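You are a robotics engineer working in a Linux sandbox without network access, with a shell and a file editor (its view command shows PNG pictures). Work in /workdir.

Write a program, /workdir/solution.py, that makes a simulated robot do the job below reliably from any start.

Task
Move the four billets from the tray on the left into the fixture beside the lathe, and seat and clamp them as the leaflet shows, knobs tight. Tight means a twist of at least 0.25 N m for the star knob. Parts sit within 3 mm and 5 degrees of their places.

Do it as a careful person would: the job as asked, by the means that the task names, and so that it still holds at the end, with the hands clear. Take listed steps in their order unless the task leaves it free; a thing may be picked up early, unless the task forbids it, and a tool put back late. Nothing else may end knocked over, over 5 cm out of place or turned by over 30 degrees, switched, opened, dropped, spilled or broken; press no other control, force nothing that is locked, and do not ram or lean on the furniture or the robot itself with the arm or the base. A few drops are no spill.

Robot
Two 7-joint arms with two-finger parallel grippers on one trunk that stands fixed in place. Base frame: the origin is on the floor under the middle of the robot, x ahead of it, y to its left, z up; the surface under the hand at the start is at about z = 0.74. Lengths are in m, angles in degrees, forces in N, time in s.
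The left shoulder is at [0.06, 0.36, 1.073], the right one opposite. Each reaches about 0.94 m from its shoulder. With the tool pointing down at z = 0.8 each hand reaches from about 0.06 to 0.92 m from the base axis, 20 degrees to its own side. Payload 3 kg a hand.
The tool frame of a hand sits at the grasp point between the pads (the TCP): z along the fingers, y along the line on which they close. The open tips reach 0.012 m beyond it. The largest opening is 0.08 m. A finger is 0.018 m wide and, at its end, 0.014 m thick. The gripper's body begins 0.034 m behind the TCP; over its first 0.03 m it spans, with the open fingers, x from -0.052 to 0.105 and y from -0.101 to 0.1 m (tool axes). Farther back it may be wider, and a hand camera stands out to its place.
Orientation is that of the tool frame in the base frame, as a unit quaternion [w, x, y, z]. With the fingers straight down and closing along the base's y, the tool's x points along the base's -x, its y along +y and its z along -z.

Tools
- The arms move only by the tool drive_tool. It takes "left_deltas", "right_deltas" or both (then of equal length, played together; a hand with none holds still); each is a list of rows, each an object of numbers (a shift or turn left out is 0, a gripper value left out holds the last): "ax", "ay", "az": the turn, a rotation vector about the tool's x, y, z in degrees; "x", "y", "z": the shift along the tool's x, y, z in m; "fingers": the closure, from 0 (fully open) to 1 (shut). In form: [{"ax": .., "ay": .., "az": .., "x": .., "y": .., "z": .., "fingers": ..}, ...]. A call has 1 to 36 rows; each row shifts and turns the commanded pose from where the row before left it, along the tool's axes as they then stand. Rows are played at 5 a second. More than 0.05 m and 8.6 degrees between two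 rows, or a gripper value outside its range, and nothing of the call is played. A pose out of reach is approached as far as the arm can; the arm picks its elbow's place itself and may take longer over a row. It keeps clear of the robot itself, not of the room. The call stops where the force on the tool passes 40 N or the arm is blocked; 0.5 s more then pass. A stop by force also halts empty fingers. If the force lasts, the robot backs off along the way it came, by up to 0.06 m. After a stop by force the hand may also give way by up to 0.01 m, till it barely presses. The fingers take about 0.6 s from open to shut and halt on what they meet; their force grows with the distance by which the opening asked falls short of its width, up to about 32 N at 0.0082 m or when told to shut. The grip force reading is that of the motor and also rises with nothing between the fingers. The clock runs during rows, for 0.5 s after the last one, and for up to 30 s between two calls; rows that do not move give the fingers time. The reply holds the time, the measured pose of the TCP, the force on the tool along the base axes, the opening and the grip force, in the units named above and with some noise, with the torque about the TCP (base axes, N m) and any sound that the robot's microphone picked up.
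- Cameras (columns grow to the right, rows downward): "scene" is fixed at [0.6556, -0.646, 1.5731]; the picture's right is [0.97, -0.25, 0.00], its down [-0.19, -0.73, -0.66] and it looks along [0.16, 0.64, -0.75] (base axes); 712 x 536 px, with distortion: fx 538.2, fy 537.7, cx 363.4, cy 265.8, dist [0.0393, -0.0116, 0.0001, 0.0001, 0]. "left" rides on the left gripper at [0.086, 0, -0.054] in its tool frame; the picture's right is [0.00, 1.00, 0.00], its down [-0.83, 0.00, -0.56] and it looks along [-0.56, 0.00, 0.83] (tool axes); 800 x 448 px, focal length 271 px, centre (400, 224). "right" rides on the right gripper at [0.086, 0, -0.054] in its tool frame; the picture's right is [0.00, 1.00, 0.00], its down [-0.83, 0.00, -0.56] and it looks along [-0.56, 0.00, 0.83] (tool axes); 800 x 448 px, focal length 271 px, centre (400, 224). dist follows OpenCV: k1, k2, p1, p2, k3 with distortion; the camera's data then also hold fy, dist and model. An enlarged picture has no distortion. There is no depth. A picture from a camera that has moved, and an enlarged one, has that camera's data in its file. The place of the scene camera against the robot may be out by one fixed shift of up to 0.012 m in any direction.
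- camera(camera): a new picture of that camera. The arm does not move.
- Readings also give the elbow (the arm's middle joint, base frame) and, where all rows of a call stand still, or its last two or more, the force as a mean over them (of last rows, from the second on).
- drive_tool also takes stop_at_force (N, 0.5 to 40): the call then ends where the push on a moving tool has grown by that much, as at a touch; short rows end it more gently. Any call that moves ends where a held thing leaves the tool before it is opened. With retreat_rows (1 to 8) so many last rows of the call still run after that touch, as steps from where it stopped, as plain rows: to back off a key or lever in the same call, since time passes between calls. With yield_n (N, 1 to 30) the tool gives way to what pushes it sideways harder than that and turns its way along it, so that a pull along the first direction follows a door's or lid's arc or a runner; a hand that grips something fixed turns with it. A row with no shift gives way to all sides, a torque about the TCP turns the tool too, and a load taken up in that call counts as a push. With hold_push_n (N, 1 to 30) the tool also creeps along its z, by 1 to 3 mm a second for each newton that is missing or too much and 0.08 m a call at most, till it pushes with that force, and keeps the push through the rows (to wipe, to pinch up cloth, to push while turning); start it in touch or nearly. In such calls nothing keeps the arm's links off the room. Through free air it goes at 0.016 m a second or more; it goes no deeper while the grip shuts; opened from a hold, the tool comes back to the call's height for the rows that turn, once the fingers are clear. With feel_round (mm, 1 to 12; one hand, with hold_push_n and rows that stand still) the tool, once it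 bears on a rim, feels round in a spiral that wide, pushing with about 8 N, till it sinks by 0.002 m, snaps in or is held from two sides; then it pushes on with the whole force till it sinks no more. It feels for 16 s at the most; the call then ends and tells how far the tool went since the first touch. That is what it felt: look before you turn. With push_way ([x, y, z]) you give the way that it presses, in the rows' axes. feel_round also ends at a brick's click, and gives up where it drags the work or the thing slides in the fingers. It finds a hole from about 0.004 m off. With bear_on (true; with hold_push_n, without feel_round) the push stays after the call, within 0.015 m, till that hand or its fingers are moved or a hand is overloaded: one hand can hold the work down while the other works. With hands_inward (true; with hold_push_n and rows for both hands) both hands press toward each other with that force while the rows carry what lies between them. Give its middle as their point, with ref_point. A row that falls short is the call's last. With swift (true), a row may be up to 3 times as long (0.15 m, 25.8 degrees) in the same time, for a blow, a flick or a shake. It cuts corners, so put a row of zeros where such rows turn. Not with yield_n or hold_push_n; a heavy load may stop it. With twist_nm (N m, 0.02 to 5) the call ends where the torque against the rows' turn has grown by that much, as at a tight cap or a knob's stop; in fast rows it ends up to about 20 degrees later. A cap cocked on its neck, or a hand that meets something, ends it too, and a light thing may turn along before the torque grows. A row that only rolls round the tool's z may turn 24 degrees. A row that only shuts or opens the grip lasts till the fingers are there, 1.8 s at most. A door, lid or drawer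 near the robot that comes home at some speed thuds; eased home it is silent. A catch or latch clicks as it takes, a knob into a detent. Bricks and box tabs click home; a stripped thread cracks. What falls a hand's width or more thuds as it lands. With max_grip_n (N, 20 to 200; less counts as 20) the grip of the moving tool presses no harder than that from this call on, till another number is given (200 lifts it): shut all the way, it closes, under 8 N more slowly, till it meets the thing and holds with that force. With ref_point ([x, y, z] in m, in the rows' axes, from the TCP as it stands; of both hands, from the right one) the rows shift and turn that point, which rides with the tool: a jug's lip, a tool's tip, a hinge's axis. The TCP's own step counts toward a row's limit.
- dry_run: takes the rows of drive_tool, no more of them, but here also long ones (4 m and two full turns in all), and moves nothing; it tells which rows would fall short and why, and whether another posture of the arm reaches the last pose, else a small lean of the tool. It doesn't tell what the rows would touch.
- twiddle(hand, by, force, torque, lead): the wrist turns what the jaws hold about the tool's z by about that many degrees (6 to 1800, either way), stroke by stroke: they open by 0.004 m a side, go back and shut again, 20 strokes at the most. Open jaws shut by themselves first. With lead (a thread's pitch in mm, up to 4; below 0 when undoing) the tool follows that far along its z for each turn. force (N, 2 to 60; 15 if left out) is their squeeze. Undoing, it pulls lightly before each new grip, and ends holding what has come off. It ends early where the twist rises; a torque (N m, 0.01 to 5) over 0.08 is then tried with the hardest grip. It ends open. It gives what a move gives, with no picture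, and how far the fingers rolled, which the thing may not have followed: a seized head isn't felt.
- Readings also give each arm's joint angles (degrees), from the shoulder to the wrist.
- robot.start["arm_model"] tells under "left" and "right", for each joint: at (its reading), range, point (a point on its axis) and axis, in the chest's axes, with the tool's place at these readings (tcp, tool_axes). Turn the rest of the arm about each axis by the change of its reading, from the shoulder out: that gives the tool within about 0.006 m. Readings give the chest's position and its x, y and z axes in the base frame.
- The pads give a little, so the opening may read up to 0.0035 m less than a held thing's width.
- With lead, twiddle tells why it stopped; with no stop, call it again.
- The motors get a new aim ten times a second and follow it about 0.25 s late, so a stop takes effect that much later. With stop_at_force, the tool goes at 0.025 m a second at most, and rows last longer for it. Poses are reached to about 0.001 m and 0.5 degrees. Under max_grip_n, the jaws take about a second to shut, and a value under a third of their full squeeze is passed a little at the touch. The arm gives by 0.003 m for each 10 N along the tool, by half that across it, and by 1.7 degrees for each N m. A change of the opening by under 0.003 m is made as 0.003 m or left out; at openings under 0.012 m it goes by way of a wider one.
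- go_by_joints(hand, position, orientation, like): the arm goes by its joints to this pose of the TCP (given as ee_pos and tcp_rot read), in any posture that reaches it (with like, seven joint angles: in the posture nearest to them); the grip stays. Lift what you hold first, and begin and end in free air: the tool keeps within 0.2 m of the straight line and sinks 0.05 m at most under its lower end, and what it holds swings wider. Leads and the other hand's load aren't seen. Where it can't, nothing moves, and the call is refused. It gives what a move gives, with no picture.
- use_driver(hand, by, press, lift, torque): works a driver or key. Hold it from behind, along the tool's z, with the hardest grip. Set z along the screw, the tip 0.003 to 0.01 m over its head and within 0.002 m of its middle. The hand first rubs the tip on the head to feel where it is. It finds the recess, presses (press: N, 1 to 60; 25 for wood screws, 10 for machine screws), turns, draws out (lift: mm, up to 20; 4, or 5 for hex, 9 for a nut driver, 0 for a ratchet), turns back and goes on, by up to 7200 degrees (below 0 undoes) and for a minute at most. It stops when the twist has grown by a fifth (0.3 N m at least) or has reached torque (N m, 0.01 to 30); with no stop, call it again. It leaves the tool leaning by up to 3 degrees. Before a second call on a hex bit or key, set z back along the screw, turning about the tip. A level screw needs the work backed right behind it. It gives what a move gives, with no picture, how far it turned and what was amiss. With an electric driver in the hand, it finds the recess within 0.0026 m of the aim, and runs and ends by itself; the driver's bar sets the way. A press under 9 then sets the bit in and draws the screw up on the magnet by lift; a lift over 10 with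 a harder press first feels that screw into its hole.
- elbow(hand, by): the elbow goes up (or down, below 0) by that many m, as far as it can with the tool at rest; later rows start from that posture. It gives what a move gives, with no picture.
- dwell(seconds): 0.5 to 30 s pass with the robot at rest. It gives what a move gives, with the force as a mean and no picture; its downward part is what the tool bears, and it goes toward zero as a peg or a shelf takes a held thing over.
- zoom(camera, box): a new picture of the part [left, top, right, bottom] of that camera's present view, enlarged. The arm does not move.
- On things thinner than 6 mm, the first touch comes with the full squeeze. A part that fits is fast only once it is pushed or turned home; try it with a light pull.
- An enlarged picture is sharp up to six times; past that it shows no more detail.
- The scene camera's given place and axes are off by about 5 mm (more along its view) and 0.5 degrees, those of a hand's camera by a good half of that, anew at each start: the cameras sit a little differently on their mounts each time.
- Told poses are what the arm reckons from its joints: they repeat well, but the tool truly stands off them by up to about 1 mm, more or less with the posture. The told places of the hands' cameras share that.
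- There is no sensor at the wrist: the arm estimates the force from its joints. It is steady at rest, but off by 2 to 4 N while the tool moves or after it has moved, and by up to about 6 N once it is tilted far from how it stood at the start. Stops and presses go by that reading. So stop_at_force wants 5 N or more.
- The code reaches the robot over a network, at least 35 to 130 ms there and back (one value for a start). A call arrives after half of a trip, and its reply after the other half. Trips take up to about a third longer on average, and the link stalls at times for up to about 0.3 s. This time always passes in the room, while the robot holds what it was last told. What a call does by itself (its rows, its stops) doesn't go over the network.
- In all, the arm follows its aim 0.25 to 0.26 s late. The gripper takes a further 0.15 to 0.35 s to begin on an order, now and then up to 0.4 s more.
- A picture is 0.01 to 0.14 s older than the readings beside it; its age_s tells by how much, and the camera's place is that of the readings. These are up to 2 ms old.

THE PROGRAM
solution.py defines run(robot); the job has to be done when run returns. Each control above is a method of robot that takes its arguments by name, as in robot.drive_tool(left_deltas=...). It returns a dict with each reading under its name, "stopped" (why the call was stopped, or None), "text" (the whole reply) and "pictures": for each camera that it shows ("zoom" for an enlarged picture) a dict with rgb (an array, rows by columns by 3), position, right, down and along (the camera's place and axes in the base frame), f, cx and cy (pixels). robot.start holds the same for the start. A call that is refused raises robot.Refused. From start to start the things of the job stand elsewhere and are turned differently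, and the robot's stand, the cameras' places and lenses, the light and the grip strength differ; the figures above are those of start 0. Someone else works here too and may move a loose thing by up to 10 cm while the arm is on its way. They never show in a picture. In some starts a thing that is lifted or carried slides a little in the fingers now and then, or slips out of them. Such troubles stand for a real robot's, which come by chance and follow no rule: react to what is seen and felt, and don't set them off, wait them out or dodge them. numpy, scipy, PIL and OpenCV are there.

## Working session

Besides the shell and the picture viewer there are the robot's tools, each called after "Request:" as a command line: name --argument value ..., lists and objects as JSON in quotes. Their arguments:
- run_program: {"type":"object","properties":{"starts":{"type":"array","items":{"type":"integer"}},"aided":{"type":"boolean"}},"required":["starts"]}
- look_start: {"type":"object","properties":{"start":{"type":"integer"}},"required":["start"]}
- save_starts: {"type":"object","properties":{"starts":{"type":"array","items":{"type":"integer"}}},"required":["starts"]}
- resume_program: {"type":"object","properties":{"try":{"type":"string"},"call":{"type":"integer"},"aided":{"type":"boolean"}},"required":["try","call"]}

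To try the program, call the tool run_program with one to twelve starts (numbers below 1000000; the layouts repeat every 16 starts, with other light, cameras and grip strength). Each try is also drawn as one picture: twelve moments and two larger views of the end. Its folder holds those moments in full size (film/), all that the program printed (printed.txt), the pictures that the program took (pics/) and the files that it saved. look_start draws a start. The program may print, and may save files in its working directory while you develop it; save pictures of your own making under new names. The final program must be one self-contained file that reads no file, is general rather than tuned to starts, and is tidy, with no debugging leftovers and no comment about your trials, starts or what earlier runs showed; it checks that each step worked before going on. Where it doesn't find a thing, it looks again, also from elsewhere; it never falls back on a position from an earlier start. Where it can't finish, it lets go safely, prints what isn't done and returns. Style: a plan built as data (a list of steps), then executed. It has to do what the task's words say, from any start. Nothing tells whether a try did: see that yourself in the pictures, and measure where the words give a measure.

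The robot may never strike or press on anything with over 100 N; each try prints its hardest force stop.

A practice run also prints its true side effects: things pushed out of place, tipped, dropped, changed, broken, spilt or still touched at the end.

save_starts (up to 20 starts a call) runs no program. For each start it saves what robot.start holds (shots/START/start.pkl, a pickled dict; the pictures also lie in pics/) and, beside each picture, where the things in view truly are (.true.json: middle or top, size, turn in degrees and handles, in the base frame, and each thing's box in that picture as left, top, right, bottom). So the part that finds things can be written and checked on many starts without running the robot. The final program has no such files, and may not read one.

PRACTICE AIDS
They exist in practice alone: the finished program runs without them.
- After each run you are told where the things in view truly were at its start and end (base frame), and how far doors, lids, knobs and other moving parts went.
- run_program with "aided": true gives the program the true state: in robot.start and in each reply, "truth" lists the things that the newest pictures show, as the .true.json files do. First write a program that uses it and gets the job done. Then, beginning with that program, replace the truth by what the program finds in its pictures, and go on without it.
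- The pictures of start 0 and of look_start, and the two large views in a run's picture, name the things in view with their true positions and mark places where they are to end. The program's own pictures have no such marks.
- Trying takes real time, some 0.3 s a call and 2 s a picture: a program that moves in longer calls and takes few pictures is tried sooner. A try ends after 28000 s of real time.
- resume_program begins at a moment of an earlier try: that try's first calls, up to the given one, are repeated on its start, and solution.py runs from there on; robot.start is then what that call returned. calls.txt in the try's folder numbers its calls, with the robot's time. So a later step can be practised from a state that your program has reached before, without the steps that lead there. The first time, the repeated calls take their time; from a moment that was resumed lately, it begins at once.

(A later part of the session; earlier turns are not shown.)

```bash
    xs, ys = picture.eye[0] + steps(0.5, 0.003), picture.eye[1] + steps(0.5, 0.003)
    cells = grid(xs, ys, [height]).reshape(len(xs), len(ys), 3)
    red = np.uint8([picture.has(RED, row) for row in cells])
    _, _, sizes, middles = cv2.connectedComponentsWithStats(red)
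    arrow = frame((*ARROW.mean(0), 0))
    poses = [frame(cells[round(row), round(column)], heading) @ inverse(arrow)
             for size, (column, row) in zip(sizes[1:, 4], middles[1:]) if 8 < size < 60 for heading in range(0, 360, 3)]
    score, pose = locate([picture], FIXTURE, poses, grid(*[steps(0.004, 0.002)] * 2), [], [0.01, 0.01, 0.01, 0, 0, 3])
    return pose if score > LIKELY else None


EOF
cat >> src/a_core.py <<'EOF'
def first(pair):
    return pair[0]


EOF
cat > src/e_arm.py <<'EOF'
# ---------------------------------------------------------------- arms
# Hand poses use the tool frame turned over: z runs up the wrist and the camera looks toward x.

FLIP = np.diag([-1.0, 1.0, -1.0, 1.0])
OPENING = 0.08
CAMERA, SIGHT = np.array([-0.086, 0, 0.054]), np.array([0.56, 0, -0.83])
BETWEEN_JAWS = [200, 224, 600, 448]
WRIST_BACK, WRIST_ASIDE, WRIST_RADIUS, ARM_LENGTH = 0.207, 0.088, 0.06, 0.7193


class Hand:
    """The room that a hand takes up at an opening."""

    BODY = [  # x, y and z ranges
        ((-0.0185, 0.0185), (-0.103, 0.103), (0.035, 0.115)),
        ((-0.032, 0.032), (-0.032, 0.032), (0.094, 0.115)),  # flange
        ((-0.060, 0.060), (-0.085, 0.085), (0.112, 0.200)),  # last link
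        ((0.018, 0.053), (-0.017, 0.017), (0.046, 0.084)),  # box opposite the camera
        ((-0.060, -0.030), (-0.007, 0.007), (0.079, 0.102)),  # camera stalk
        ((-0.090, -0.060), (-0.007, 0.007), (0.068, 0.092)),
        ((-0.112, -0.075), (-0.014, 0.014), (0.049, 0.085)),  # camera
    ]
    FINGER = [  # y counts outward from the pad's face
        ((-0.0095, 0.0095), (0.000, 0.015), (-0.0108, 0.009)),
        ((-0.0105, 0.0105), (0.004, 0.022), (0.009, 0.018)),
        ((-0.0110, 0.0110), (0.008, 0.027), (0.018, 0.036)),
    ]

    def __init__(self, opening):
        fingers = [(xs, side * (opening / 2 + np.array(ys)), zs) for xs, ys, zs in self.FINGER for side in (1, -1)]
        corners = np.array([grid(*box) for box in fingers + self.BODY])
        self.solids, self.skin = hull(corners), np.vstack(corners)
        self.in_view = self.solids[:len(fingers) + 1]


class Arm:
    """Moves one arm through absolute hand poses and takes its camera's pictures."""

    def __init__(self, robot, name):
        self.robot, self.name, self.reading = robot, name, robot.start
        self.side = 1 if name == "left" else -1
        model = robot.start["arm_model"][name]
        self.shoulder = np.add(robot.start["chest position"], model["point"][1])
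        self.middle = self.side * np.mean(model["range"][6])
        self.rest = frame(self.shoulder + (0.42, 0.08 * self.side, -0.03))
        self.pose = self.measured()
        self.mount, self.balance = np.eye(4), np.full(3, 1 / 255)
        self.fixture = None  # as this arm reckons it
        self.load = None  # the thing in the jaws and its pose in the hand

    def read(self, what):
        return self.reading[f"{self.name}_{what}"]

    def measured(self):
        pose = frame(self.read("ee_pos"))
        pose[:3, :3] = Rotation.from_quat(np.roll(self.read("tcp_rot"), -1)).as_matrix()
        return pose @ FLIP

    def picture(self, shot):
        return Picture(shot, self.mount, self.balance, (Hand(self.read("grip_width")).in_view, self.measured()))

    def look(self, box=None):
        reply = self.robot.zoom(camera=self.name, box=box) if box else self.robot.camera(camera=self.name)
        return self.picture(reply["pictures"]["zoom" if box else self.name])

    def wrist(self, pose):
        """Where the wrist is when the arm reaches for a pose as directly as it can."""
        up = pose[:3, 2]
        behind = pose[:3, 3] + WRIST_BACK * up
        aside = behind - self.shoulder
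        return behind - WRIST_ASIDE * unit(aside - (aside @ up) * up)

    def slack(self, pose):
        """The reach that is left at a pose."""
        return ARM_LENGTH - np.linalg.norm(self.wrist(pose) - self.shoulder)

    def twist(self, pose):
        """Degrees between the last joint at a pose and the middle of its range."""
        return wrapped(bearing(pose[:3, 0]) - bearing(pose[:3, 3] - self.shoulder) - self.middle)

    def drawn_in(self, pose, by):
        return moved(pose, by * unit((self.shoulder - pose[:3, 3]) * [1, 1, 0]))

    def viewpoint(self, target, away, swing, tilt):
        """A pose from which the camera looks at a target, as far as the arm reaches."""
        pose = frame((0, 0, 0), bearing(target - self.shoulder) + swing * self.side, tilt)
        pose[:3, 3] = target - apply(pose, CAMERA + away * SIGHT)
        while self.slack(pose) < 0.03:
            pose = self.drawn_in(pose, 0.01)
        return pose

    def line(self, start, goal, shift, turn=8.0):
        """Poses from start to goal, so far apart at most, turning the way that the wrist allows."""
        before, after = angles(start), angles(goal)
        swing = self.twist(goal) - self.twist(start)
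        after[0] = before[0] + swing + wrapped(after[0] - before[0] - swing)
        way = goal[:3, 3] - start[:3, 3]
        count = int(np.ceil(max(np.linalg.norm(way) / shift, np.linalg.norm(after - before) / turn, 1e-6)))
        return [frame(start[:3, 3] + way * share, *(before + (after - before) * share))
                for share in np.arange(1, count + 1) / count]

    def drive(self, rows, **options):
        self.reading = self.robot.drive_tool(**{f"{self.name}_deltas": rows}, **options)
        return self.reading["stopped"]

    def follow(self, poses, **options):
        """Plays the poses; tells why the arm stopped short, if it did."""
        for begin in range(0, len(poses), 36):
            batch, rows = poses[begin:begin + 36], []
            for before, after in zip([self.pose] + batch, batch):
                step = FLIP @ inverse(before) @ after @ FLIP
                turn = Rotation.from_matrix(step[:3, :3]).as_rotvec(degrees=True)
                rows.append(dict(zip(("x", "y", "z", "ax", "ay", "az"), map(float, [*step[:3, 3], *turn]))))
            stopped = self.drive(rows, **options)
            self.pose = self.measured() if stopped else batch[-1]
            if stopped:
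                return stopped
        return None

    def travel(self, corners, speed):
        """Goes through free air from corner to corner, easing off at each."""
        poses, before = [], self.pose
        for corner in corners:
            if not np.allclose(before, corner, atol=1e-5):
                leg = self.line(before, corner, speed / 5)
                poses += leg[:-1] + self.line(([before] + leg)[-2], corner, speed / 10, 4.0) + [corner]
                before = corner
        stopped = self.follow(poses)
        if stopped or distance(self.pose, self.measured()) > 0.008:
            self.pose = self.measured()
            raise Trouble(f"the {self.name} arm did not get there: {stopped or 'it fell short'}")

    def settle(self, goal):
        """Takes up a nearby pose as exactly as the arm can."""
        for _ in range(3):
            self.travel([goal], 0.03)
            miss = inverse(self.pose) @ self.measured()
            turn = Rotation.from_matrix(miss[:3, :3]).as_rotvec(degrees=True)
            if np.linalg.norm(miss[:3, 3]) < 0.0005 and np.linalg.norm(turn) < 0.35:
                return
            self.pose = self.pose @ moved(np.eye(4), 0.7 * miss[:3, 3], 0.7 * turn)

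    def feel(self, goal, force):
        """Goes slowly toward a pose until it meets this force; gives the way that is left."""
        self.follow(self.line(self.pose, goal, 0.004), stop_at_force=force)
        return distance(self.measured(), goal)

    def set_fingers(self, opening):
        self.drive([{"fingers": float(np.clip(1 - opening / OPENING, 0, 1))}] * 2)
        return self.read("grip_width")

    def twiddle(self, degrees, twist):
        """Turns a knob down its thread; tells whether it met the twist."""
        self.reading = self.robot.twiddle(hand=self.name, by=degrees, force=60, torque=twist, lead=THREAD_PITCH)
        self.pose = self.measured()
        return "torque asked" in (self.reading["stopped"] or "")


EOF
cat > src/f_bench.py <<'EOF'
# ---------------------------------------------------------------- the bench

CELL, TILE = 0.006, 0.04
LOW_CLUTTER = 0.02  # the height of tray rims and the like
BOARD_SLOPE, BOARD_HEIGHT = 2.8, 0.27  # of the standing leaflet


@dataclass(eq=False)
class Thing:
    part: Part
    pose: np.ndarray
    seated: bool = False

    @property
    def skin(self):
        return apply(self.pose, self.part.shape.skin)


def spins(part, step):
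    """Turns about its own axis that make a part look different."""
    return [frame(heading=heading) for heading in np.arange(-part.period / 2, part.period / 2, step)] or [np.eye(4)]


def looseness(part, pose, level):
    """How far the fit of a part may stray from a pose."""
    tip = 0 if level and lean(pose) < 0.5 else 6
    return [0.005, 0.005, 0.003, tip, tip, 6 if part.period or tip else 0]


class Bench:
    """What is known of the bench: the fixture, the parts, and where the top is bare."""

    def __init__(self, fixture):
        self.fixture, self.things = fixture, []
        self.level = fixture[2, 3] - PLATE[2]
        xs, ys = fixture[0, 3] + steps(0.3, CELL), fixture[1, 3] + steps(0.6, CELL)
        self.cells = grid(xs, ys, [self.level]).reshape(len(xs), len(ys), 3)
        self.seen, self.bare, self.pale = np.zeros((3, len(xs), len(ys)), bool)
        self.clutter = self.boards = np.zeros((0, 3))

    def others(self, thing):
        return [other for other in self.things if other is not thing]

    def screens(self, but=None):
        return [(FIXTURE.solids, self.fixture)] + [(thing.part.shape.solids, thing.pose) for thing in self.others(but)]

    def obstacles(self, but=None):
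        return np.vstack([apply(self.fixture, FIXTURE.skin), self.boards] + [thing.skin for thing in self.others(but)])

    def missing(self, part):
        needed = sum(step.action == "seat" and step.part is part for step in PLAN)
        return needed - sum(thing.part is part for thing in self.things)

    def resting(self, part, spot, heading=0.0, tilt=0.0, roll=0.0):
        """The pose of a part that lies on the bench, or on the fixture, with its middle over a spot."""
        pose = frame((0, 0, 0), heading, tilt, roll)
        skin = apply(pose, part.shape.skin)
        on_plate = (np.abs(apply(inverse(self.fixture), spot)[:2]) < np.array(PLATE[:2]) / 2).all()
        middle = (skin.min(0) + skin.max(0)) / 2
        return moved(pose, (*(spot - middle)[:2], self.level + on_plate * PLATE[2] - skin[:, 2].min()))

    def coloured(self, pictures, part, pose):
        """Whether the upward faces of a part at a pose have its colour in any of the pictures."""
        faces = apply(pose, part.shape.skin[part.shape.normals @ pose[2, :3] > 0.6])
        seen = [(picture, faces[picture.shows(faces, self.screens())]) for picture in pictures]
        return any(len(points) > 5 and picture.has(part.colour, points).mean() > 0.4 for picture, points in seen)

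    def search(self, pictures, part, postures, stand):
        """Adds the missing parts of a kind that the pictures show in one of these postures."""
        shifts = grid(*[steps(TILE / 2, 0.002)] * 2)
        probes = grid(*[steps(TILE / 2, 0.005)] * 2, [stand - part.shape.skin[:, 2].min() / 2])
        found = []
        for spot in self.fixture[:3, 3] + grid(steps(0.24, TILE), steps(0.56, TILE)):
            poses = [raised(self.resting(part, spot, 0, *posture), stand) for posture in postures]
            views = []
            for picture, pose in itertools.product(pictures, poses):
                points = probes * [1, 1, 0] + (*spot[:2], apply(pose, part.shape.skin)[:, 2].max())
                points = points[picture.has(part.colour, points)]
                if picture not in views and len(points) > 2 and picture.shows(points, self.screens()).sum() > 2:
                    views.append(picture)
            if views:
                poses = [raised(self.resting(part, spot, heading, *posture), stand) for posture in postures
                         for heading in (range(0, part.period or 1, 6) if sum(posture) % 180 == 0 else range(0, 360, 6))]
                score, pose = locate(views, part.shape, poses, shifts, self.screens(),
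                                     looseness(part, poses[0], len(postures) == 1), tries=1)
                if score > LIKELY:
                    found.append((likeness(pictures, part.shape, pose, self.screens()), pose))
        for score, pose in sorted(found, key=first, reverse=True):
            core = apply(pose, part.shape.skin.mean(0, keepdims=True))
            alone = all(gaps(solids, at, core) > 0.004 for solids, at in self.screens()[1:])
            if self.missing(part) > 0 and score > LIKELY and alone and self.coloured(pictures, part, pose):
                self.things.append(Thing(part, pose))

    def take_stock(self, pictures, thorough):
        """Drops the loose parts that the pictures don't bear out, and looks for those that are missing."""
        for thing in [thing for thing in self.things if not thing.seated]:
            score = likeness(pictures, thing.part.shape, thing.pose, self.screens(thing))
            if score is not None and score < 0.8 * LIKELY:
                self.things.remove(thing)
        for part in PARTS:
            if self.missing(part) > 0:
                self.search(pictures, part, [(0, 0)], part.stand)
        for part in PARTS:
            if self.missing(part) > 0 and thorough:
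                self.search(pictures, part, part.falls, 0.0)

    def chart(self, pictures):
        """Marks where the pictures show bare wood, low clutter and standing boards."""
        cells = self.cells.reshape(-1, 3)
        seen, bare, pale = np.zeros((3, len(cells)), bool)
        for picture in pictures:
            shown, tone = picture.shows(cells, self.screens()), picture.colours(cells) / WOOD + 1e-3
            seen |= shown
            bare |= shown & (tone.max(1) < 1.22 * tone.min(1)) & (tone.min(1) > 0.4) & (tone.max(1) < 1.6)
            pale |= shown & picture.has(PALE, cells)
        for known, news in ((self.seen, seen), (self.bare, bare), (self.pale, pale)):
            known.flat[seen] = news[seen]
        taken = cv2.morphologyEx(np.uint8(self.seen & ~self.bare), cv2.MORPH_OPEN, np.ones((2, 2)), anchor=(0, 0))
        self.clutter = self.cells[self.seen & ~self.bare & (cv2.dilate(taken, None) > 0)] + LOW_CLUTTER * UP
        board = cv2.morphologyEx(np.uint8(self.pale & ~self.bare), cv2.MORPH_OPEN, np.ones((3, 3)))
        board = cv2.morphologyEx(board, cv2.MORPH_CLOSE, np.ones((11, 11)))
        inset = CELL * cv2.distanceTransform(board, cv2.DIST_L2, 5)
        self.boards = (self.cells + np.minimum(BOARD_SLOPE * inset, BOARD_HEIGHT)[..., None] * UP)[inset > 0.015]

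    def free_spots(self, arms, but):
        """A few bare spots with room round them that both arms reach."""
        cells = self.cells.reshape(-1, 3)
        room = CELL * cv2.distanceTransform(np.uint8(self.bare), cv2.DIST_L2, 5).ravel()
        for solids, pose in self.screens(but):
            room = np.minimum(room, gaps(solids, raised(pose, -0.01), cells))
        farthest = np.max([np.linalg.norm((cells - arm.shoulder)[:, :2], axis=1) for arm in arms], 0)
        merit = np.where(room > 0.04, 1 + np.minimum(room, 0.065) - 0.5 * np.maximum(farthest - 0.72, 0), 0)
        spots = []
        while len(spots) < 4 and merit.max() > 0:
            spots.append(cells[merit.argmax()])
            merit[np.linalg.norm(cells - spots[-1], axis=1) < 0.08] = 0
        return spots

    def gap(self, shape, pose, points):
        """The room between a shape at a pose and the nearest of these points or the bench."""
        skin = apply(pose, shape.skin)
        near = points[((points > skin.min(0) - 0.03) & (points < skin.max(0) + 0.03)).all(1)]
        near = near[gaps(shape.solids.max(0, keepdims=True), pose, near) < 0.03]
        return gaps(shape.solids, pose, near).min(initial=skin[:, 2].min() - self.level)

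    def arm_gap(self, arm, hand, pose, points):
        wrist = arm.wrist(pose)
        nearest = np.linalg.norm(points - wrist, axis=1).min(initial=wrist[2] - self.level)
        return min(self.gap(hand, pose, points), nearest - WRIST_RADIUS)

    def route(self, arm, goal):
        """Corners of the lowest way up, across and down to a goal that stays in reach and clear of everything."""
        thing, held = arm.load or (None, None)
        hand, points = Hand(arm.read("grip_width")), np.vstack([self.obstacles(thing), self.clutter])
        lowest = max(arm.pose[2, 3], goal[2, 3])
        for height in lowest + np.arange(0, 0.25, 0.015):
            start, end = (raised(pose, height - pose[2, 3]) for pose in (arm.pose, goal))
            slack = max(min(arm.slack(start), arm.slack(end), 0.01) - 0.001, 0)
            for by in (0, 0.07, 0.14, 0.21):
                corners = [start, arm.drawn_in(start, by), arm.drawn_in(end, by), end]
                path = [start] + [pose for a, b in zip(corners, corners[1:]) for pose in arm.line(a, b, 0.015)]
                if (all(arm.slack(pose) > slack for pose in path)
                        and all(self.arm_gap(arm, hand, pose, points) > 0.015 for pose in path)
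                        and not (thing and any(self.gap(thing.part.shape, pose @ held, points) < 0.015 for pose in path))):
                    return corners + [goal]
        raise Trouble(f"the {arm.name} arm has no free way")


EOF
cat > src/g_moves.py <<'EOF'
# ---------------------------------------------------------------- choosing how to move a part

SPARE_TO_TAKE, SPARE_TO_LET_GO = 0.018, 0.008  # opening of the jaws beyond a part's width


@dataclass
class Move:
    merit: float
    arm: Arm
    thing: Thing
    held: np.ndarray  # the part's pose in the hand
    target: np.ndarray  # where the part is let go
    final: bool = False


def comfort(arm, pose):
    """From 0 to 1: how easily an arm takes up a pose."""
    _, tilt, roll = angles(pose)
    if abs(roll) > 12 or not -62 < tilt < 46:
        return 0.0
    twist = abs(arm.twist(pose))
    ease = min(np.sqrt(max(arm.slack(pose), 0) / 0.04), (158 - twist) / 40, 1)
    return max(ease, 0) * (1 - abs(tilt) / 150 - twist / 1500)


def stance(bench, arm, part, pose, grip, hand, points):
    """The best way to have the hand on a part at a pose, among the turns that the part allows: merit and hand pose."""
    if part.spacing < 180 and 3 < lean(pose) < 177:
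        pose = pose @ frame(heading=bearing(pose[2, :3]))
    options = [pose @ TURNS[heading] @ grip for heading in range(0, 360, part.spacing)]
    best = (0.0, None)
    for ease, option in sorted(((comfort(arm, option), option) for option in options), key=first, reverse=True):
        if ease <= best[0]:
            break
        room = np.clip((bench.arm_gap(arm, hand, option, points) - 0.0005) / 0.008, 0, 1)
        tidy = np.clip(0.5 + bench.gap(hand, option, bench.clutter) / 0.012, 0.1, 1) if room else 0
        best = max(best, (ease * room * tidy, option), key=first)
    return best


TURNS = {heading: frame(heading=heading) for heading in range(0, 360, 15)}


def best_move(bench, arms, thing, targets, final=False):
    """The best move of a thing to a target, which is given for each arm; None if there is none."""
    part, best = thing.part, None
    wide, narrow = Hand(part.width + SPARE_TO_TAKE), Hand(part.width + SPARE_TO_LET_GO)
    without = bench.obstacles(thing)
    everything = np.vstack([without, thing.skin])
    tilts = (0, 1.5, -1.5) if final and part is KNOB else range(-60, 62, 2)
    for (arm, target), tilt in itertools.product(zip(arms, targets), sorted(tilts, key=abs)):
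        grip = frame((0, 0, -part.depth), 0, tilt)
        bar = best.merit if best else 0.0
        take, pick = stance(bench, arm, part, thing.pose, grip, wide, everything)
        if take > bar:
            leave, put = stance(bench, arm, part, target, grip, narrow, without)
            if take * leave > bar:
                held = inverse(pick) @ thing.pose
                best = Move(take * leave, arm, thing, held, put @ held, final)
    return best


def next_move(bench, arms, things, step):
    """The move that brings one of these things to the step's place, or else a step nearer to it."""
    seats = [raised(step.seat(arm.fixture), step.part.drop) for arm in arms]
    moves = [move for thing in things if (move := best_move(bench, arms, thing, seats, final=True))]
    if moves:
        return max(moves, key=lambda move: move.merit)
    relays = []
    for thing in things:
        for spot in bench.free_spots(arms, thing):
            move = best_move(bench, arms, thing, [bench.resting(thing.part, spot)] * 2)
            if move:
                laid_out, thing.pose = thing.pose, move.target
                then = best_move(bench, arms, thing, seats, final=True)
                thing.pose = laid_out
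                relays += [(move.merit * then.merit, move)] if then else []
    if not relays:
        raise Trouble(f"no hand can bring a {step.part.name} to its place")
    return max(relays, key=first)[1]


EOF
cat > src/h_job.py <<'EOF'
# ---------------------------------------------------------------- doing the job

TABLE_HEIGHT = 0.74
FIXTURE_VIEWS = [(0.24, 65, -5), (0.28, 0, 15), (0.26, 0, -20), (0.24, -60, -10), (0.24, -115, 0)]  # away, swing, tilt
SURVEY_VIEWS = [(0.36, 0, -15), (0.30, -50, -15), (0.32, 45, -10), (0.26, -10, 5), (0.30, -100, -20)]
ATTEMPTS = 8


class Job:
    def __init__(self, robot):
        self.robot = robot
        self.arms = [Arm(robot, "right"), Arm(robot, "left")]
        self.bench = None
        self.views = itertools.cycle(SURVEY_VIEWS)
        self.focus = None  # where the part in work was last known to be

    # ---- getting about

    def go(self, arm, goal):
        for other in self.arms:
            if other is not arm and distance(other.pose, other.rest) > 0.01:
                self.go_alone(other, other.rest)
        self.go_alone(arm, goal)

    def go_alone(self, arm, goal):
        corners = self.bench.route(arm, goal) if self.bench else [arm.pose, goal, goal]
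        arm.travel(corners[:1], 0.08)
        arm.travel(corners[1:-1], 0.16 if arm.load else 0.22)
        arm.travel(corners[-1:], 0.08)

    def view(self, arm, target, view):
        self.go(arm, arm.viewpoint(target, *view))
        return arm.look()

    def nearest_arm(self, spot):
        return min(self.arms, key=lambda arm: np.linalg.norm(arm.shoulder - spot))

    # ---- finding things

    def find_fixture(self):
        height = TABLE_HEIGHT + PLATE[2]
        at_start = (arm.picture(self.robot.start["pictures"][arm.name]) for arm in self.arms)
        elsewhere = (self.view(arm, np.array([0.75, aside * arm.side, height]), view)
                     for view in SURVEY_VIEWS[:3] for arm in self.arms for aside in (0.1, 0.35))
        for picture in itertools.chain(at_start, elsewhere):
            fixture = find_fixture(picture, height)
            if fixture is not None:
                return fixture
        raise Trouble("the fixture is nowhere to be seen")

    def calibrate(self, arm, rough):
        """Finds the fixture exactly, together with the place and the colour cast of the arm's camera."""
        spread = [0.01, 0.01, 0.01, 0, 0, 3, 0.004, 0.004, 0.004, 1, 1, 1]
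        for extra in (0.0, 0.04):
            pictures = [self.view(arm, rough[:3, 3], (away + extra, swing, tilt)) for away, swing, tilt in FIXTURE_VIEWS]
            shifts = grid(*[steps(0.016, 0.002)] * 2, steps(0.012, 0.004))
            _, fixture = locate(pictures, FIXTURE, [rough], shifts, [], spread[:6], tries=1)
            fixture = fit(pictures, FIXTURE, rough if fixture is None else fixture, [], spread,
                          (0.008, 0.005, 0.003, 0.002, 0.001, 0.001))
            if all((likeness([picture], FIXTURE, fixture, []) or 0) > LIKELY for picture in pictures):
                around = apply(fixture, ring(0.17, 72) - PLATE[2] * UP)
                wood = np.vstack([picture.colours(around)[picture.shows(around, [(FIXTURE.solids, fixture)])]
                                  for picture in pictures])
                arm.fixture, arm.mount, arm.balance = fixture, pictures[0].mount, arm.balance * WOOD / np.median(wood, 0)
                for picture in pictures:
                    picture.balance = arm.balance
                return pictures
        raise Trouble(f"the {arm.name} camera's pictures of the fixture do not agree")

    def side_of(self, arm):
        return self.bench.fixture[:3, 3] + (0, 0.27 * arm.side, -0.01)

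    def prepare(self):
        rough = self.find_fixture()
        close, wide = [], []
        for arm in self.arms:
            arm.set_fingers(OPENING)
            close += self.calibrate(arm, rough)
            self.bench = Bench(arm.fixture)
            wide += [self.view(arm, self.side_of(arm), view) for view in SURVEY_VIEWS[:2]]
        self.bench.take_stock(wide, thorough=False)
        self.bench.chart(close + wide)
        self.look_round([])

    def look_round(self, spots):
        """Looks at these spots, and then elsewhere for as long as any part is missing."""
        elsewhere = [self.side_of(arm) for arm in self.arms] + [self.bench.fixture[:3, 3]]
        for count, spot in enumerate(spots + elsewhere):
            if count >= len(spots) and not any(self.bench.missing(part) for part in PARTS):
                return
            arm = self.nearest_arm(spot)
            pictures = [self.view(arm, spot, next(self.views)) for _ in range(2)]
            self.bench.take_stock(pictures, thorough=True)
            self.bench.chart(pictures)

    def check_on(self, arm, thing, level):
        """Measures a thing that lies near where it is thought to be."""
        part = thing.part
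        poses = [thing.pose @ spin for spin in (spins(part, 15) if part is KNOB else [np.eye(4)])]
        shifts = grid(*[steps(0.008, 0.001)] * 2, [0] if level else (0, 0.003, 0.006, 0.009))
        score, pose = locate([arm.look()], part.shape, poses, shifts, self.bench.screens(thing),
                             looseness(part, thing.pose, level))
        if score < LIKELY:
            self.bench.things.remove(thing)
            raise Trouble(f"the {part.name} is not where it should be")
        thing.pose = pose

    def check_hold(self, arm):
        """Measures how the part sits in the jaws."""
        thing, held = arm.load
        part, hand = thing.part, arm.measured()
        picture = arm.look(None if part is STRAP else BETWEEN_JAWS)
        poses = [hand @ frame(tilt=tilt) @ held @ spin for tilt in steps(9, 3)
                 for spin in (spins(part, 15) if part is KNOB else [np.eye(4)])]
        shifts = grid(steps(0.007, 0.0007), [0], steps(0.007, 0.0007)) @ hand[:3, :3].T
        score, pose = locate([picture], part.shape, poses, shifts, self.bench.screens(thing),
                             looseness(part, hand @ held, False))
        if score < LIKELY:
            raise Trouble(f"the {part.name} does not sit in the jaws as it should")
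        spin = bearing((inverse(hand @ held) @ pose)[:3, 0]) if part.spacing < 180 else 0
        arm.load = thing, inverse(hand) @ pose @ frame(heading=-spin)

    # ---- moving parts

    def take(self, move):
        arm, thing, part = move.arm, move.thing, move.thing.part
        pick, planned = thing.pose @ inverse(move.held), thing.pose
        self.focus = planned[:3, 3]
        arm.set_fingers(part.width + SPARE_TO_TAKE)
        self.go(arm, raised(pick, 0.05))
        self.check_on(arm, thing, level=True)
        if distance(thing.pose, planned) > 0.004:
            return False
        spin = bearing((inverse(planned) @ thing.pose)[:3, 0]) if part.spacing < 180 else 0
        pick = thing.pose @ frame(heading=-spin) @ inverse(move.held)
        arm.settle(raised(pick, 0.03))
        if arm.feel(pick, 10) > 0.003:
            raise Trouble(f"the hand met something on its way to the {part.name}")
        arm.settle(pick)
        if abs(arm.set_fingers(0) - part.width) > 0.004:
            raise Trouble(f"the jaws did not close on the {part.name}")
        arm.load = thing, move.held
        return True

    def lower(self, arm, target, travel, push):
        """Brings the held part over a target, lines it up and lowers it; tells whether it got all the way."""
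        thing = arm.load[0]
        self.go(arm, raised(target, travel + 0.008) @ inverse(arm.load[1]))
        self.focus = target[:3, 3]
        for _ in range(3):
            arm.settle(raised(target, travel + 0.008) @ inverse(arm.load[1]))
            self.check_hold(arm)
            put = target @ inverse(arm.load[1])
            hand = Hand(thing.part.width + SPARE_TO_LET_GO)
            if not comfort(arm, put) or self.bench.arm_gap(arm, hand, put, self.bench.obstacles(thing)) < 0:
                raise Trouble(f"the {thing.part.name} has slid too far in the jaws")
            arm.settle(raised(put, travel + 0.004))
            left = arm.feel(put, push)
            if arm.read("grasp_force") < 5:
                raise Trouble(f"the {thing.part.name} has slipped out")
            if left < 0.003:
                return
        raise Trouble(f"the {thing.part.name} does not go in")

    def let_go(self, arm, pose):
        thing = arm.load[0]
        arm.set_fingers(thing.part.width + SPARE_TO_LET_GO)
        thing.pose, arm.load = pose, None
        arm.travel([raised(arm.pose, 0.05)], 0.06)

    def is_at(self, arm, thing, seat):
        self.check_on(arm, thing, level=False)
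        askew = wrapped(angles(thing.pose)[0] - angles(seat)[0], 180) if thing.part is STRAP else 0
        return distance(thing.pose, seat) < 0.0028 and lean(thing.pose) < 4 and abs(askew) < 4

    def seat(self, step):
        """Makes one move toward seating a part; tells whether it is seated."""
        loose = [thing for thing in self.bench.things if thing.part is step.part and not thing.seated]
        in_the_way = [thing for thing in loose if distance(thing.pose, step.seat(self.bench.fixture)) < 0.04]
        if not loose:
            raise Trouble(f"no {step.part.name} is to be seen")
        move = next_move(self.bench, self.arms, in_the_way or loose, step)
        arm, part = move.arm, step.part
        if not self.take(move):
            return False
        self.lower(arm, move.target, part.travel - part.drop if move.final else 0.005, part.push if move.final else 8)
        self.let_go(arm, raised(move.target, -part.drop) if move.final else move.target)
        if move.final:
            move.thing.seated = self.is_at(arm, move.thing, step.seat(arm.fixture))
        return move.thing.seated

    def tighten(self, step):
        """Runs a knob down its stud until it meets the twist; tells whether it ends tight on its strap."""
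        thing = min(self.bench.things, key=lambda thing: distance(thing.pose, step.seat(self.bench.fixture)))
        seats = [raised(step.seat(arm.fixture), thing.pose[2, 3] - step.seat(arm.fixture)[2, 3]) for arm in self.arms]
        hand, points = Hand(KNOB.width + SPARE_TO_TAKE), self.bench.obstacles(thing)
        _, grasp, arm = max(((*stance(self.bench, arm, KNOB, seat, frame((0, 0, -KNOB.depth), 0, tilt), hand, points), arm)
                             for arm, seat in zip(self.arms, seats) for tilt in (0, 1.5)), key=first)
        seat = step.seat(arm.fixture)
        self.focus = seat[:3, 3]
        arm.set_fingers(KNOB.width + SPARE_TO_TAKE)
        self.go(arm, raised(grasp, 0.03))
        arm.settle(raised(grasp, 0.03))
        if arm.feel(grasp, 10) > 0.003:
            raise Trouble("the hand met something on its way to the star knob")
        arm.settle(grasp)
        turns = (thing.pose[2, 3] - seat[2, 3]) * 1000 / THREAD_PITCH
        tight = any(arm.twiddle(720, TWISTS[0]) for _ in range(int(turns / 2) + 2))
        tight = tight or any(arm.twiddle(120, twist) for twist in TWISTS[1:])
        arm.travel([raised(arm.pose, 0.05)], 0.06)
        thing.pose = seat
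        return self.is_at(arm, thing, seat) and tight

    # ---- when things go wrong

    def free_hands(self):
        """Sets down what a hand still holds, and lifts the hands clear."""
        for arm in self.arms:
            if arm.load and arm.read("grasp_force") > 5:
                self.set_down(arm)
            if arm.load:
                self.bench.things.remove(arm.load[0])
                self.focus, arm.load = arm.pose[:3, 3] * [1, 1, 0] + self.bench.level * UP, None
            if distance(arm.pose, arm.rest) > 0.01:
                arm.set_fingers(arm.read("grip_width") + SPARE_TO_LET_GO)
                self.go_alone(arm, arm.rest)

    def set_down(self, arm):
        thing, held = arm.load
        hand, points = Hand(thing.part.width + SPARE_TO_LET_GO), self.bench.obstacles(thing)
        options = [stance(self.bench, arm, thing.part, self.bench.resting(thing.part, spot), inverse(held), hand, points)
                   for spot in self.bench.free_spots([arm], thing)]
        merit, put = max(options, key=first, default=(0, None))
        if merit:
            self.go(arm, raised(put, 0.02))
            arm.feel(raised(put, -0.01), 7)
            self.let_go(arm, put @ held)
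            self.focus = put[:3, 3]

    def carry_out(self, step):
        troubled = False
        for _ in range(ATTEMPTS):
            try:
                if troubled:
                    self.free_hands()
                    self.look_round([self.focus * [1, 1, 0] + self.bench.fixture[2, 3] * UP])
                    troubled = False
                if getattr(self, step.action)(step):
                    return
            except Trouble as trouble:
                print(f"{step}: {trouble}")
                troubled = True
        raise Trouble(f"could not {step}")


def run(robot):
    job, to_do = Job(robot), list(PLAN)
    try:
        job.prepare()
        while to_do:
            job.carry_out(to_do[0])
            print(f"done: {to_do.pop(0)}")
    except (Trouble, robot.Refused) as trouble:
        print(f"Stopping: {trouble}")
        print("Not done: " + "; ".join(map(str, to_do)))
    for _ in range(3):
        try:
            job.free_hands()
            return
        except (Trouble, robot.Refused) as trouble:
            print(f"The hands are not clear yet: {trouble}")
EOF
rm -f src/c_arm.py.bak; mv src/c_arm.py tmp/old_c_arm.py
cat > build.sh <<'EOF'
#!/bin/bash
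# build.sh [dev]  -> solution.py
cd /workdir
cat src/?_*.py > solution.py
if [ "$1" = dev ]; then cat tmp/devwrap.py >> solution.py; fi
python -c "import ast;ast.parse(open('solution.py').read())"; wc -l solution.py
EOF
chmod +x build.sh
cat > tmp/dev.py <<'EOF'
import pickle,time,sys,glob
exec(''.join(open(f).read() for f in sorted(glob.glob('/workdir/src/?_*.py'))))
np.set_printoptions(suppress=True,linewidth=200,precision=2)
def pic(l,mount=np.eye(4),bal=np.full(3,1/255)): return Picture(l['pic'],mount,bal,(Hand(l['width']).in_view,l['pose']))
def draw(p,items,zoom=1,crop=None):
    im=(255*(p.rgb/255.)**0.6).astype(np.uint8)
    im=cv2.resize(im,None,fx=zoom,fy=zoom,interpolation=cv2.INTER_CUBIC)
    for shape,pose,screens in items:
        pts,_,_=p.edges(shape,pose,screens)
        for u,v in (p.project(apply(pose,pts))+.5)*zoom-.5: cv2.circle(im,(int(round(u)),int(round(v))),1 if zoom>1 else 0,(0,255,0),-1)
    if crop:
        c=(p.project(apply(items[0][1],[0,0,-.012]))*zoom).astype(int); w,h=crop
        im=cv2.getRectSubPix(im,(w,h),(float(c[0]),float(c[1])))
    return im
def save(ims,cols,name='a'):
    while len(ims)%cols: ims.append(0*ims[0])
    cv2.imwrite(f'/workdir/tmp/{name}.png',np.vstack([np.hstack(ims[i:i+cols]) for i in range(0,len(ims),cols)])[:,:,::-1])
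PN={p.name:p for p in PARTS}
def tpose(t): return frame((*t['centre'][:2],t['foot_top_z'][1]),t['yaw']+(-15 if 'knob' in t['name'] else 90))
class Fake:
    def __init__(s,st): s.start=st
EOF
cat > tmp/t7.py <<'EOF'
exec(open('tmp/dev.py').read())
for s in range(16):
    st=pickle.load(open(f'shots/{s}/start.pkl','rb')); out=[]
    for h in('left','right'):
        a=Arm(Fake(st),h); t=time.time(); f=find_fixture(a.picture(st['pictures'][h]),.77)
        out.append((None if f is None else ((f[:3,3]*1000).round().tolist(),round(angles(f)[0].item(),1)),round(time.time()-t,1)))
    print(s,out)
EOF
python tmp/t7.py
```

```text
0 [(([779.0, -55.0, 774.0], -0.1), 1.4), (([777.0, -49.0, 769.0], 0.1), 1.8)]
1 [(([780.0, -50.0, 769.0], -0.0), 3.3), (([780.0, -52.0, 767.0], 0.0), 6.8)]
2 [(([781.0, -53.0, 767.0], -0.2), 4.9), (([782.0, -46.0, 768.0], -0.0), 3.7)]
3 [(([779.0, -51.0, 772.0], -0.2), 4.8), (([783.0, -49.0, 770.0], 0.2), 2.6)]
4 [(([779.0, -49.0, 777.0], 0.2), 2.7), (([775.0, -51.0, 771.0], 0.1), 1.2)]
5 [(([782.0, -48.0, 767.0], -0.0), 5.7), (([777.0, -52.0, 773.0], -0.2), 1.0)]
6 [(([784.0, -49.0, 769.0], 0.3), 6.2), (([782.0, -53.0, 766.0], -0.2), 2.7)]
7 [(([780.0, -54.0, 762.0], 0.2), 3.9), (([782.0, -48.0, 770.0], -0.1), 2.4)]
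8 [(([783.0, -50.0, 762.0], 0.1), 2.5), (([779.0, -49.0, 764.0], 0.0), 1.7)]
9 [(([779.0, -53.0, 766.0], 0.0), 7.8), (([778.0, -49.0, 770.0], 0.1), 4.2)]
10 [(([778.0, -49.0, 771.0], 0.3), 4.5), (([777.0, -50.0, 770.0], -0.1), 3.5)]
11 [(([780.0, -49.0, 767.0], 0.3), 3.5), (([780.0, -51.0, 773.0], -0.0), 1.3)]
12 [(([778.0, -51.0, 772.0], -0.2), 4.1), (([779.0, -48.0, 768.0], -0.1), 4.1)]
13 [(([779.0, -48.0, 769.0], 0.1), 2.3), (([784.0, -53.0, 772.0], -0.2), 3.7)]
14 [(([778.0, -53.0, 774.0], -0.1), 3.1), (([779.0, -52.0, 774.0], -0.5), 3.1)]
15 [(([782.0, -50.0, 768.0], -0.1), 2.2), (([780.0, -51.0, 773.0], 0.1), 1.8)]
```

```bash
cd /workdir && ls -la . src tmp && cat build.sh && wc -l src/*.py
```

```text
.:
total 52
drwxr-xr-x  8 agent agent  4096 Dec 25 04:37 .
drwxr-xr-x 22 root  root   4096 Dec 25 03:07 ..
-rwxr-xr-x  1 agent agent   228 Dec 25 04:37 build.sh
drwxr-xr-x  2 agent agent  4096 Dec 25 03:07 pics
drwxr-xr-x 30 agent agent  4096 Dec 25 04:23 runs
drwxr-xr-x 18 agent agent  4096 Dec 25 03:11 shots
-rw-r--r--  1 agent agent 10710 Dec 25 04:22 solution.py
drwxr-xr-x  2 agent agent  4096 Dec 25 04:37 src
drwxr-xr-x  3 agent agent  4096 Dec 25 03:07 start0
drwxr-xr-x  2 agent agent  4096 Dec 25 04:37 tmp

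src:
total 72
drwxr-xr-x 2 agent agent  4096 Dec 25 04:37 .
drwxr-xr-x 8 agent agent  4096 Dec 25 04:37 ..
-rw-r--r-- 1 agent agent  2119 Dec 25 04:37 a_core.py
-rw-r--r-- 1 agent agent  6872 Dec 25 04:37 b_shapes.py
-rw-r--r-- 1 agent agent  3192 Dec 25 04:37 c_plan.py
-rw-r--r-- 1 agent agent  7641 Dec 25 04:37 d_vision.py
-rw-r--r-- 1 agent agent  7595 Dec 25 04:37 e_arm.py
-rw-r--r-- 1 agent agent  9432 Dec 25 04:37 f_bench.py
-rw-r--r-- 1 agent agent  3623 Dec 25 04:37 g_moves.py
-rw-r--r-- 1 agent agent 13222 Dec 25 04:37 h_job.py

tmp:
total 15216
drwxr-xr-x 2 agent agent    4096 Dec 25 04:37 .
drwxr-xr-x 8 agent agent    4096 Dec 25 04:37 ..
-rw-r--r-- 1 agent agent 2414927 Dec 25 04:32 a.png
-rw-r--r-- 1 agent agent 3571477 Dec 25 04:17 b.png
-rw-r--r-- 1 agent agent    1384 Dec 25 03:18 base0.py
-rw-r--r-- 1 agent agent     549 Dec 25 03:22 cal0.pkl
-rw-r--r-- 1 agent agent    1225 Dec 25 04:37 dev.py
-rw-r--r-- 1 agent agent    3417 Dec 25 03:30 exp1.py
-rw-r--r-- 1 agent agent    1138 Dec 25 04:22 exp10.py
-rw-r--r-- 1 agent agent    1735 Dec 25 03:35 exp2.py
-rw-r--r-- 1 agent agent    1021 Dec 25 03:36 exp3.py
-rw-r--r-- 1 agent agent    2605 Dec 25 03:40 exp4.py
-rw-r--r-- 1 agent agent    3768 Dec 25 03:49 exp5.py
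-rw-r--r-- 1 agent agent     325 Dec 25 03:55 exp6.py
-rw-r--r-- 1 agent agent    1673 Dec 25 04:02 exp7.py
-rw-r--r-- 1 agent agent     575 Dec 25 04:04 exp8.py
-rw-r--r-- 1 agent agent     892 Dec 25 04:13 exp9.py
-rw-r--r-- 1 agent agent    1136 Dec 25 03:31 exp_base.py
-rw-r--r-- 1 agent agent    4113 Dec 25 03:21 fit.py
-rw-r--r-- 1 agent agent    1578 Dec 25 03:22 fit2.py
-rw-r--r-- 1 agent agent     853 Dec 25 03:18 h.py
-rw-r--r-- 1 agent agent    1734 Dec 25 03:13 kin.py
-rw-r--r-- 1 agent agent 2115226 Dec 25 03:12 m0.png
-rw-r--r-- 1 agent agent 2071196 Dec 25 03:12 m1.png
-rw-r--r-- 1 agent agent     457 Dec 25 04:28 m16.pkl
-rw-r--r-- 1 agent agent 2253389 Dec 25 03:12 m2.png
-rw-r--r-- 1 agent agent 2181622 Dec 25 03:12 m3.png
-rw-r--r-- 1 agent agent    4069 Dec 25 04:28 mounts.pkl
-rw-r--r-- 1 agent agent  826850 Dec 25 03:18 o.png
-rw-r--r-- 1 agent agent    6355 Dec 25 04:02 old_c_arm.py
-rw-r--r-- 1 agent agent    1198 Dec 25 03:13 ortho.py
-rw-r--r-- 1 agent agent     868 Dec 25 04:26 t1.py
-rw-r--r-- 1 agent agent    1481 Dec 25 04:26 t2.py
-rw-r--r-- 1 agent agent    1069 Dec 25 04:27 t3.py
-rw-r--r-- 1 agent agent    2358 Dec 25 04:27 t4.py
-rw-r--r-- 1 agent agent    1320 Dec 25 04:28 t5.py
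-rw-r--r-- 1 agent agent     567 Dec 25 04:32 t6.py
-rw-r--r-- 1 agent agent     383 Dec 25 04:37 t7.py
#!/bin/bash
# build.sh [dev]  -> solution.py
cd /workdir
cat src/?_*.py > solution.py
if [ "$1" = dev ]; then cat tmp/devwrap.py >> solution.py; fi
python -c "import ast;ast.parse(open('solution.py').read())"; wc -l solution.py
   85 src/a_core.py
  143 src/b_shapes.py
   73 src/c_plan.py
  143 src/d_vision.py
  158 src/e_arm.py
  168 src/f_bench.py
   82 src/g_moves.py
  271 src/h_job.py
 1123 total
```

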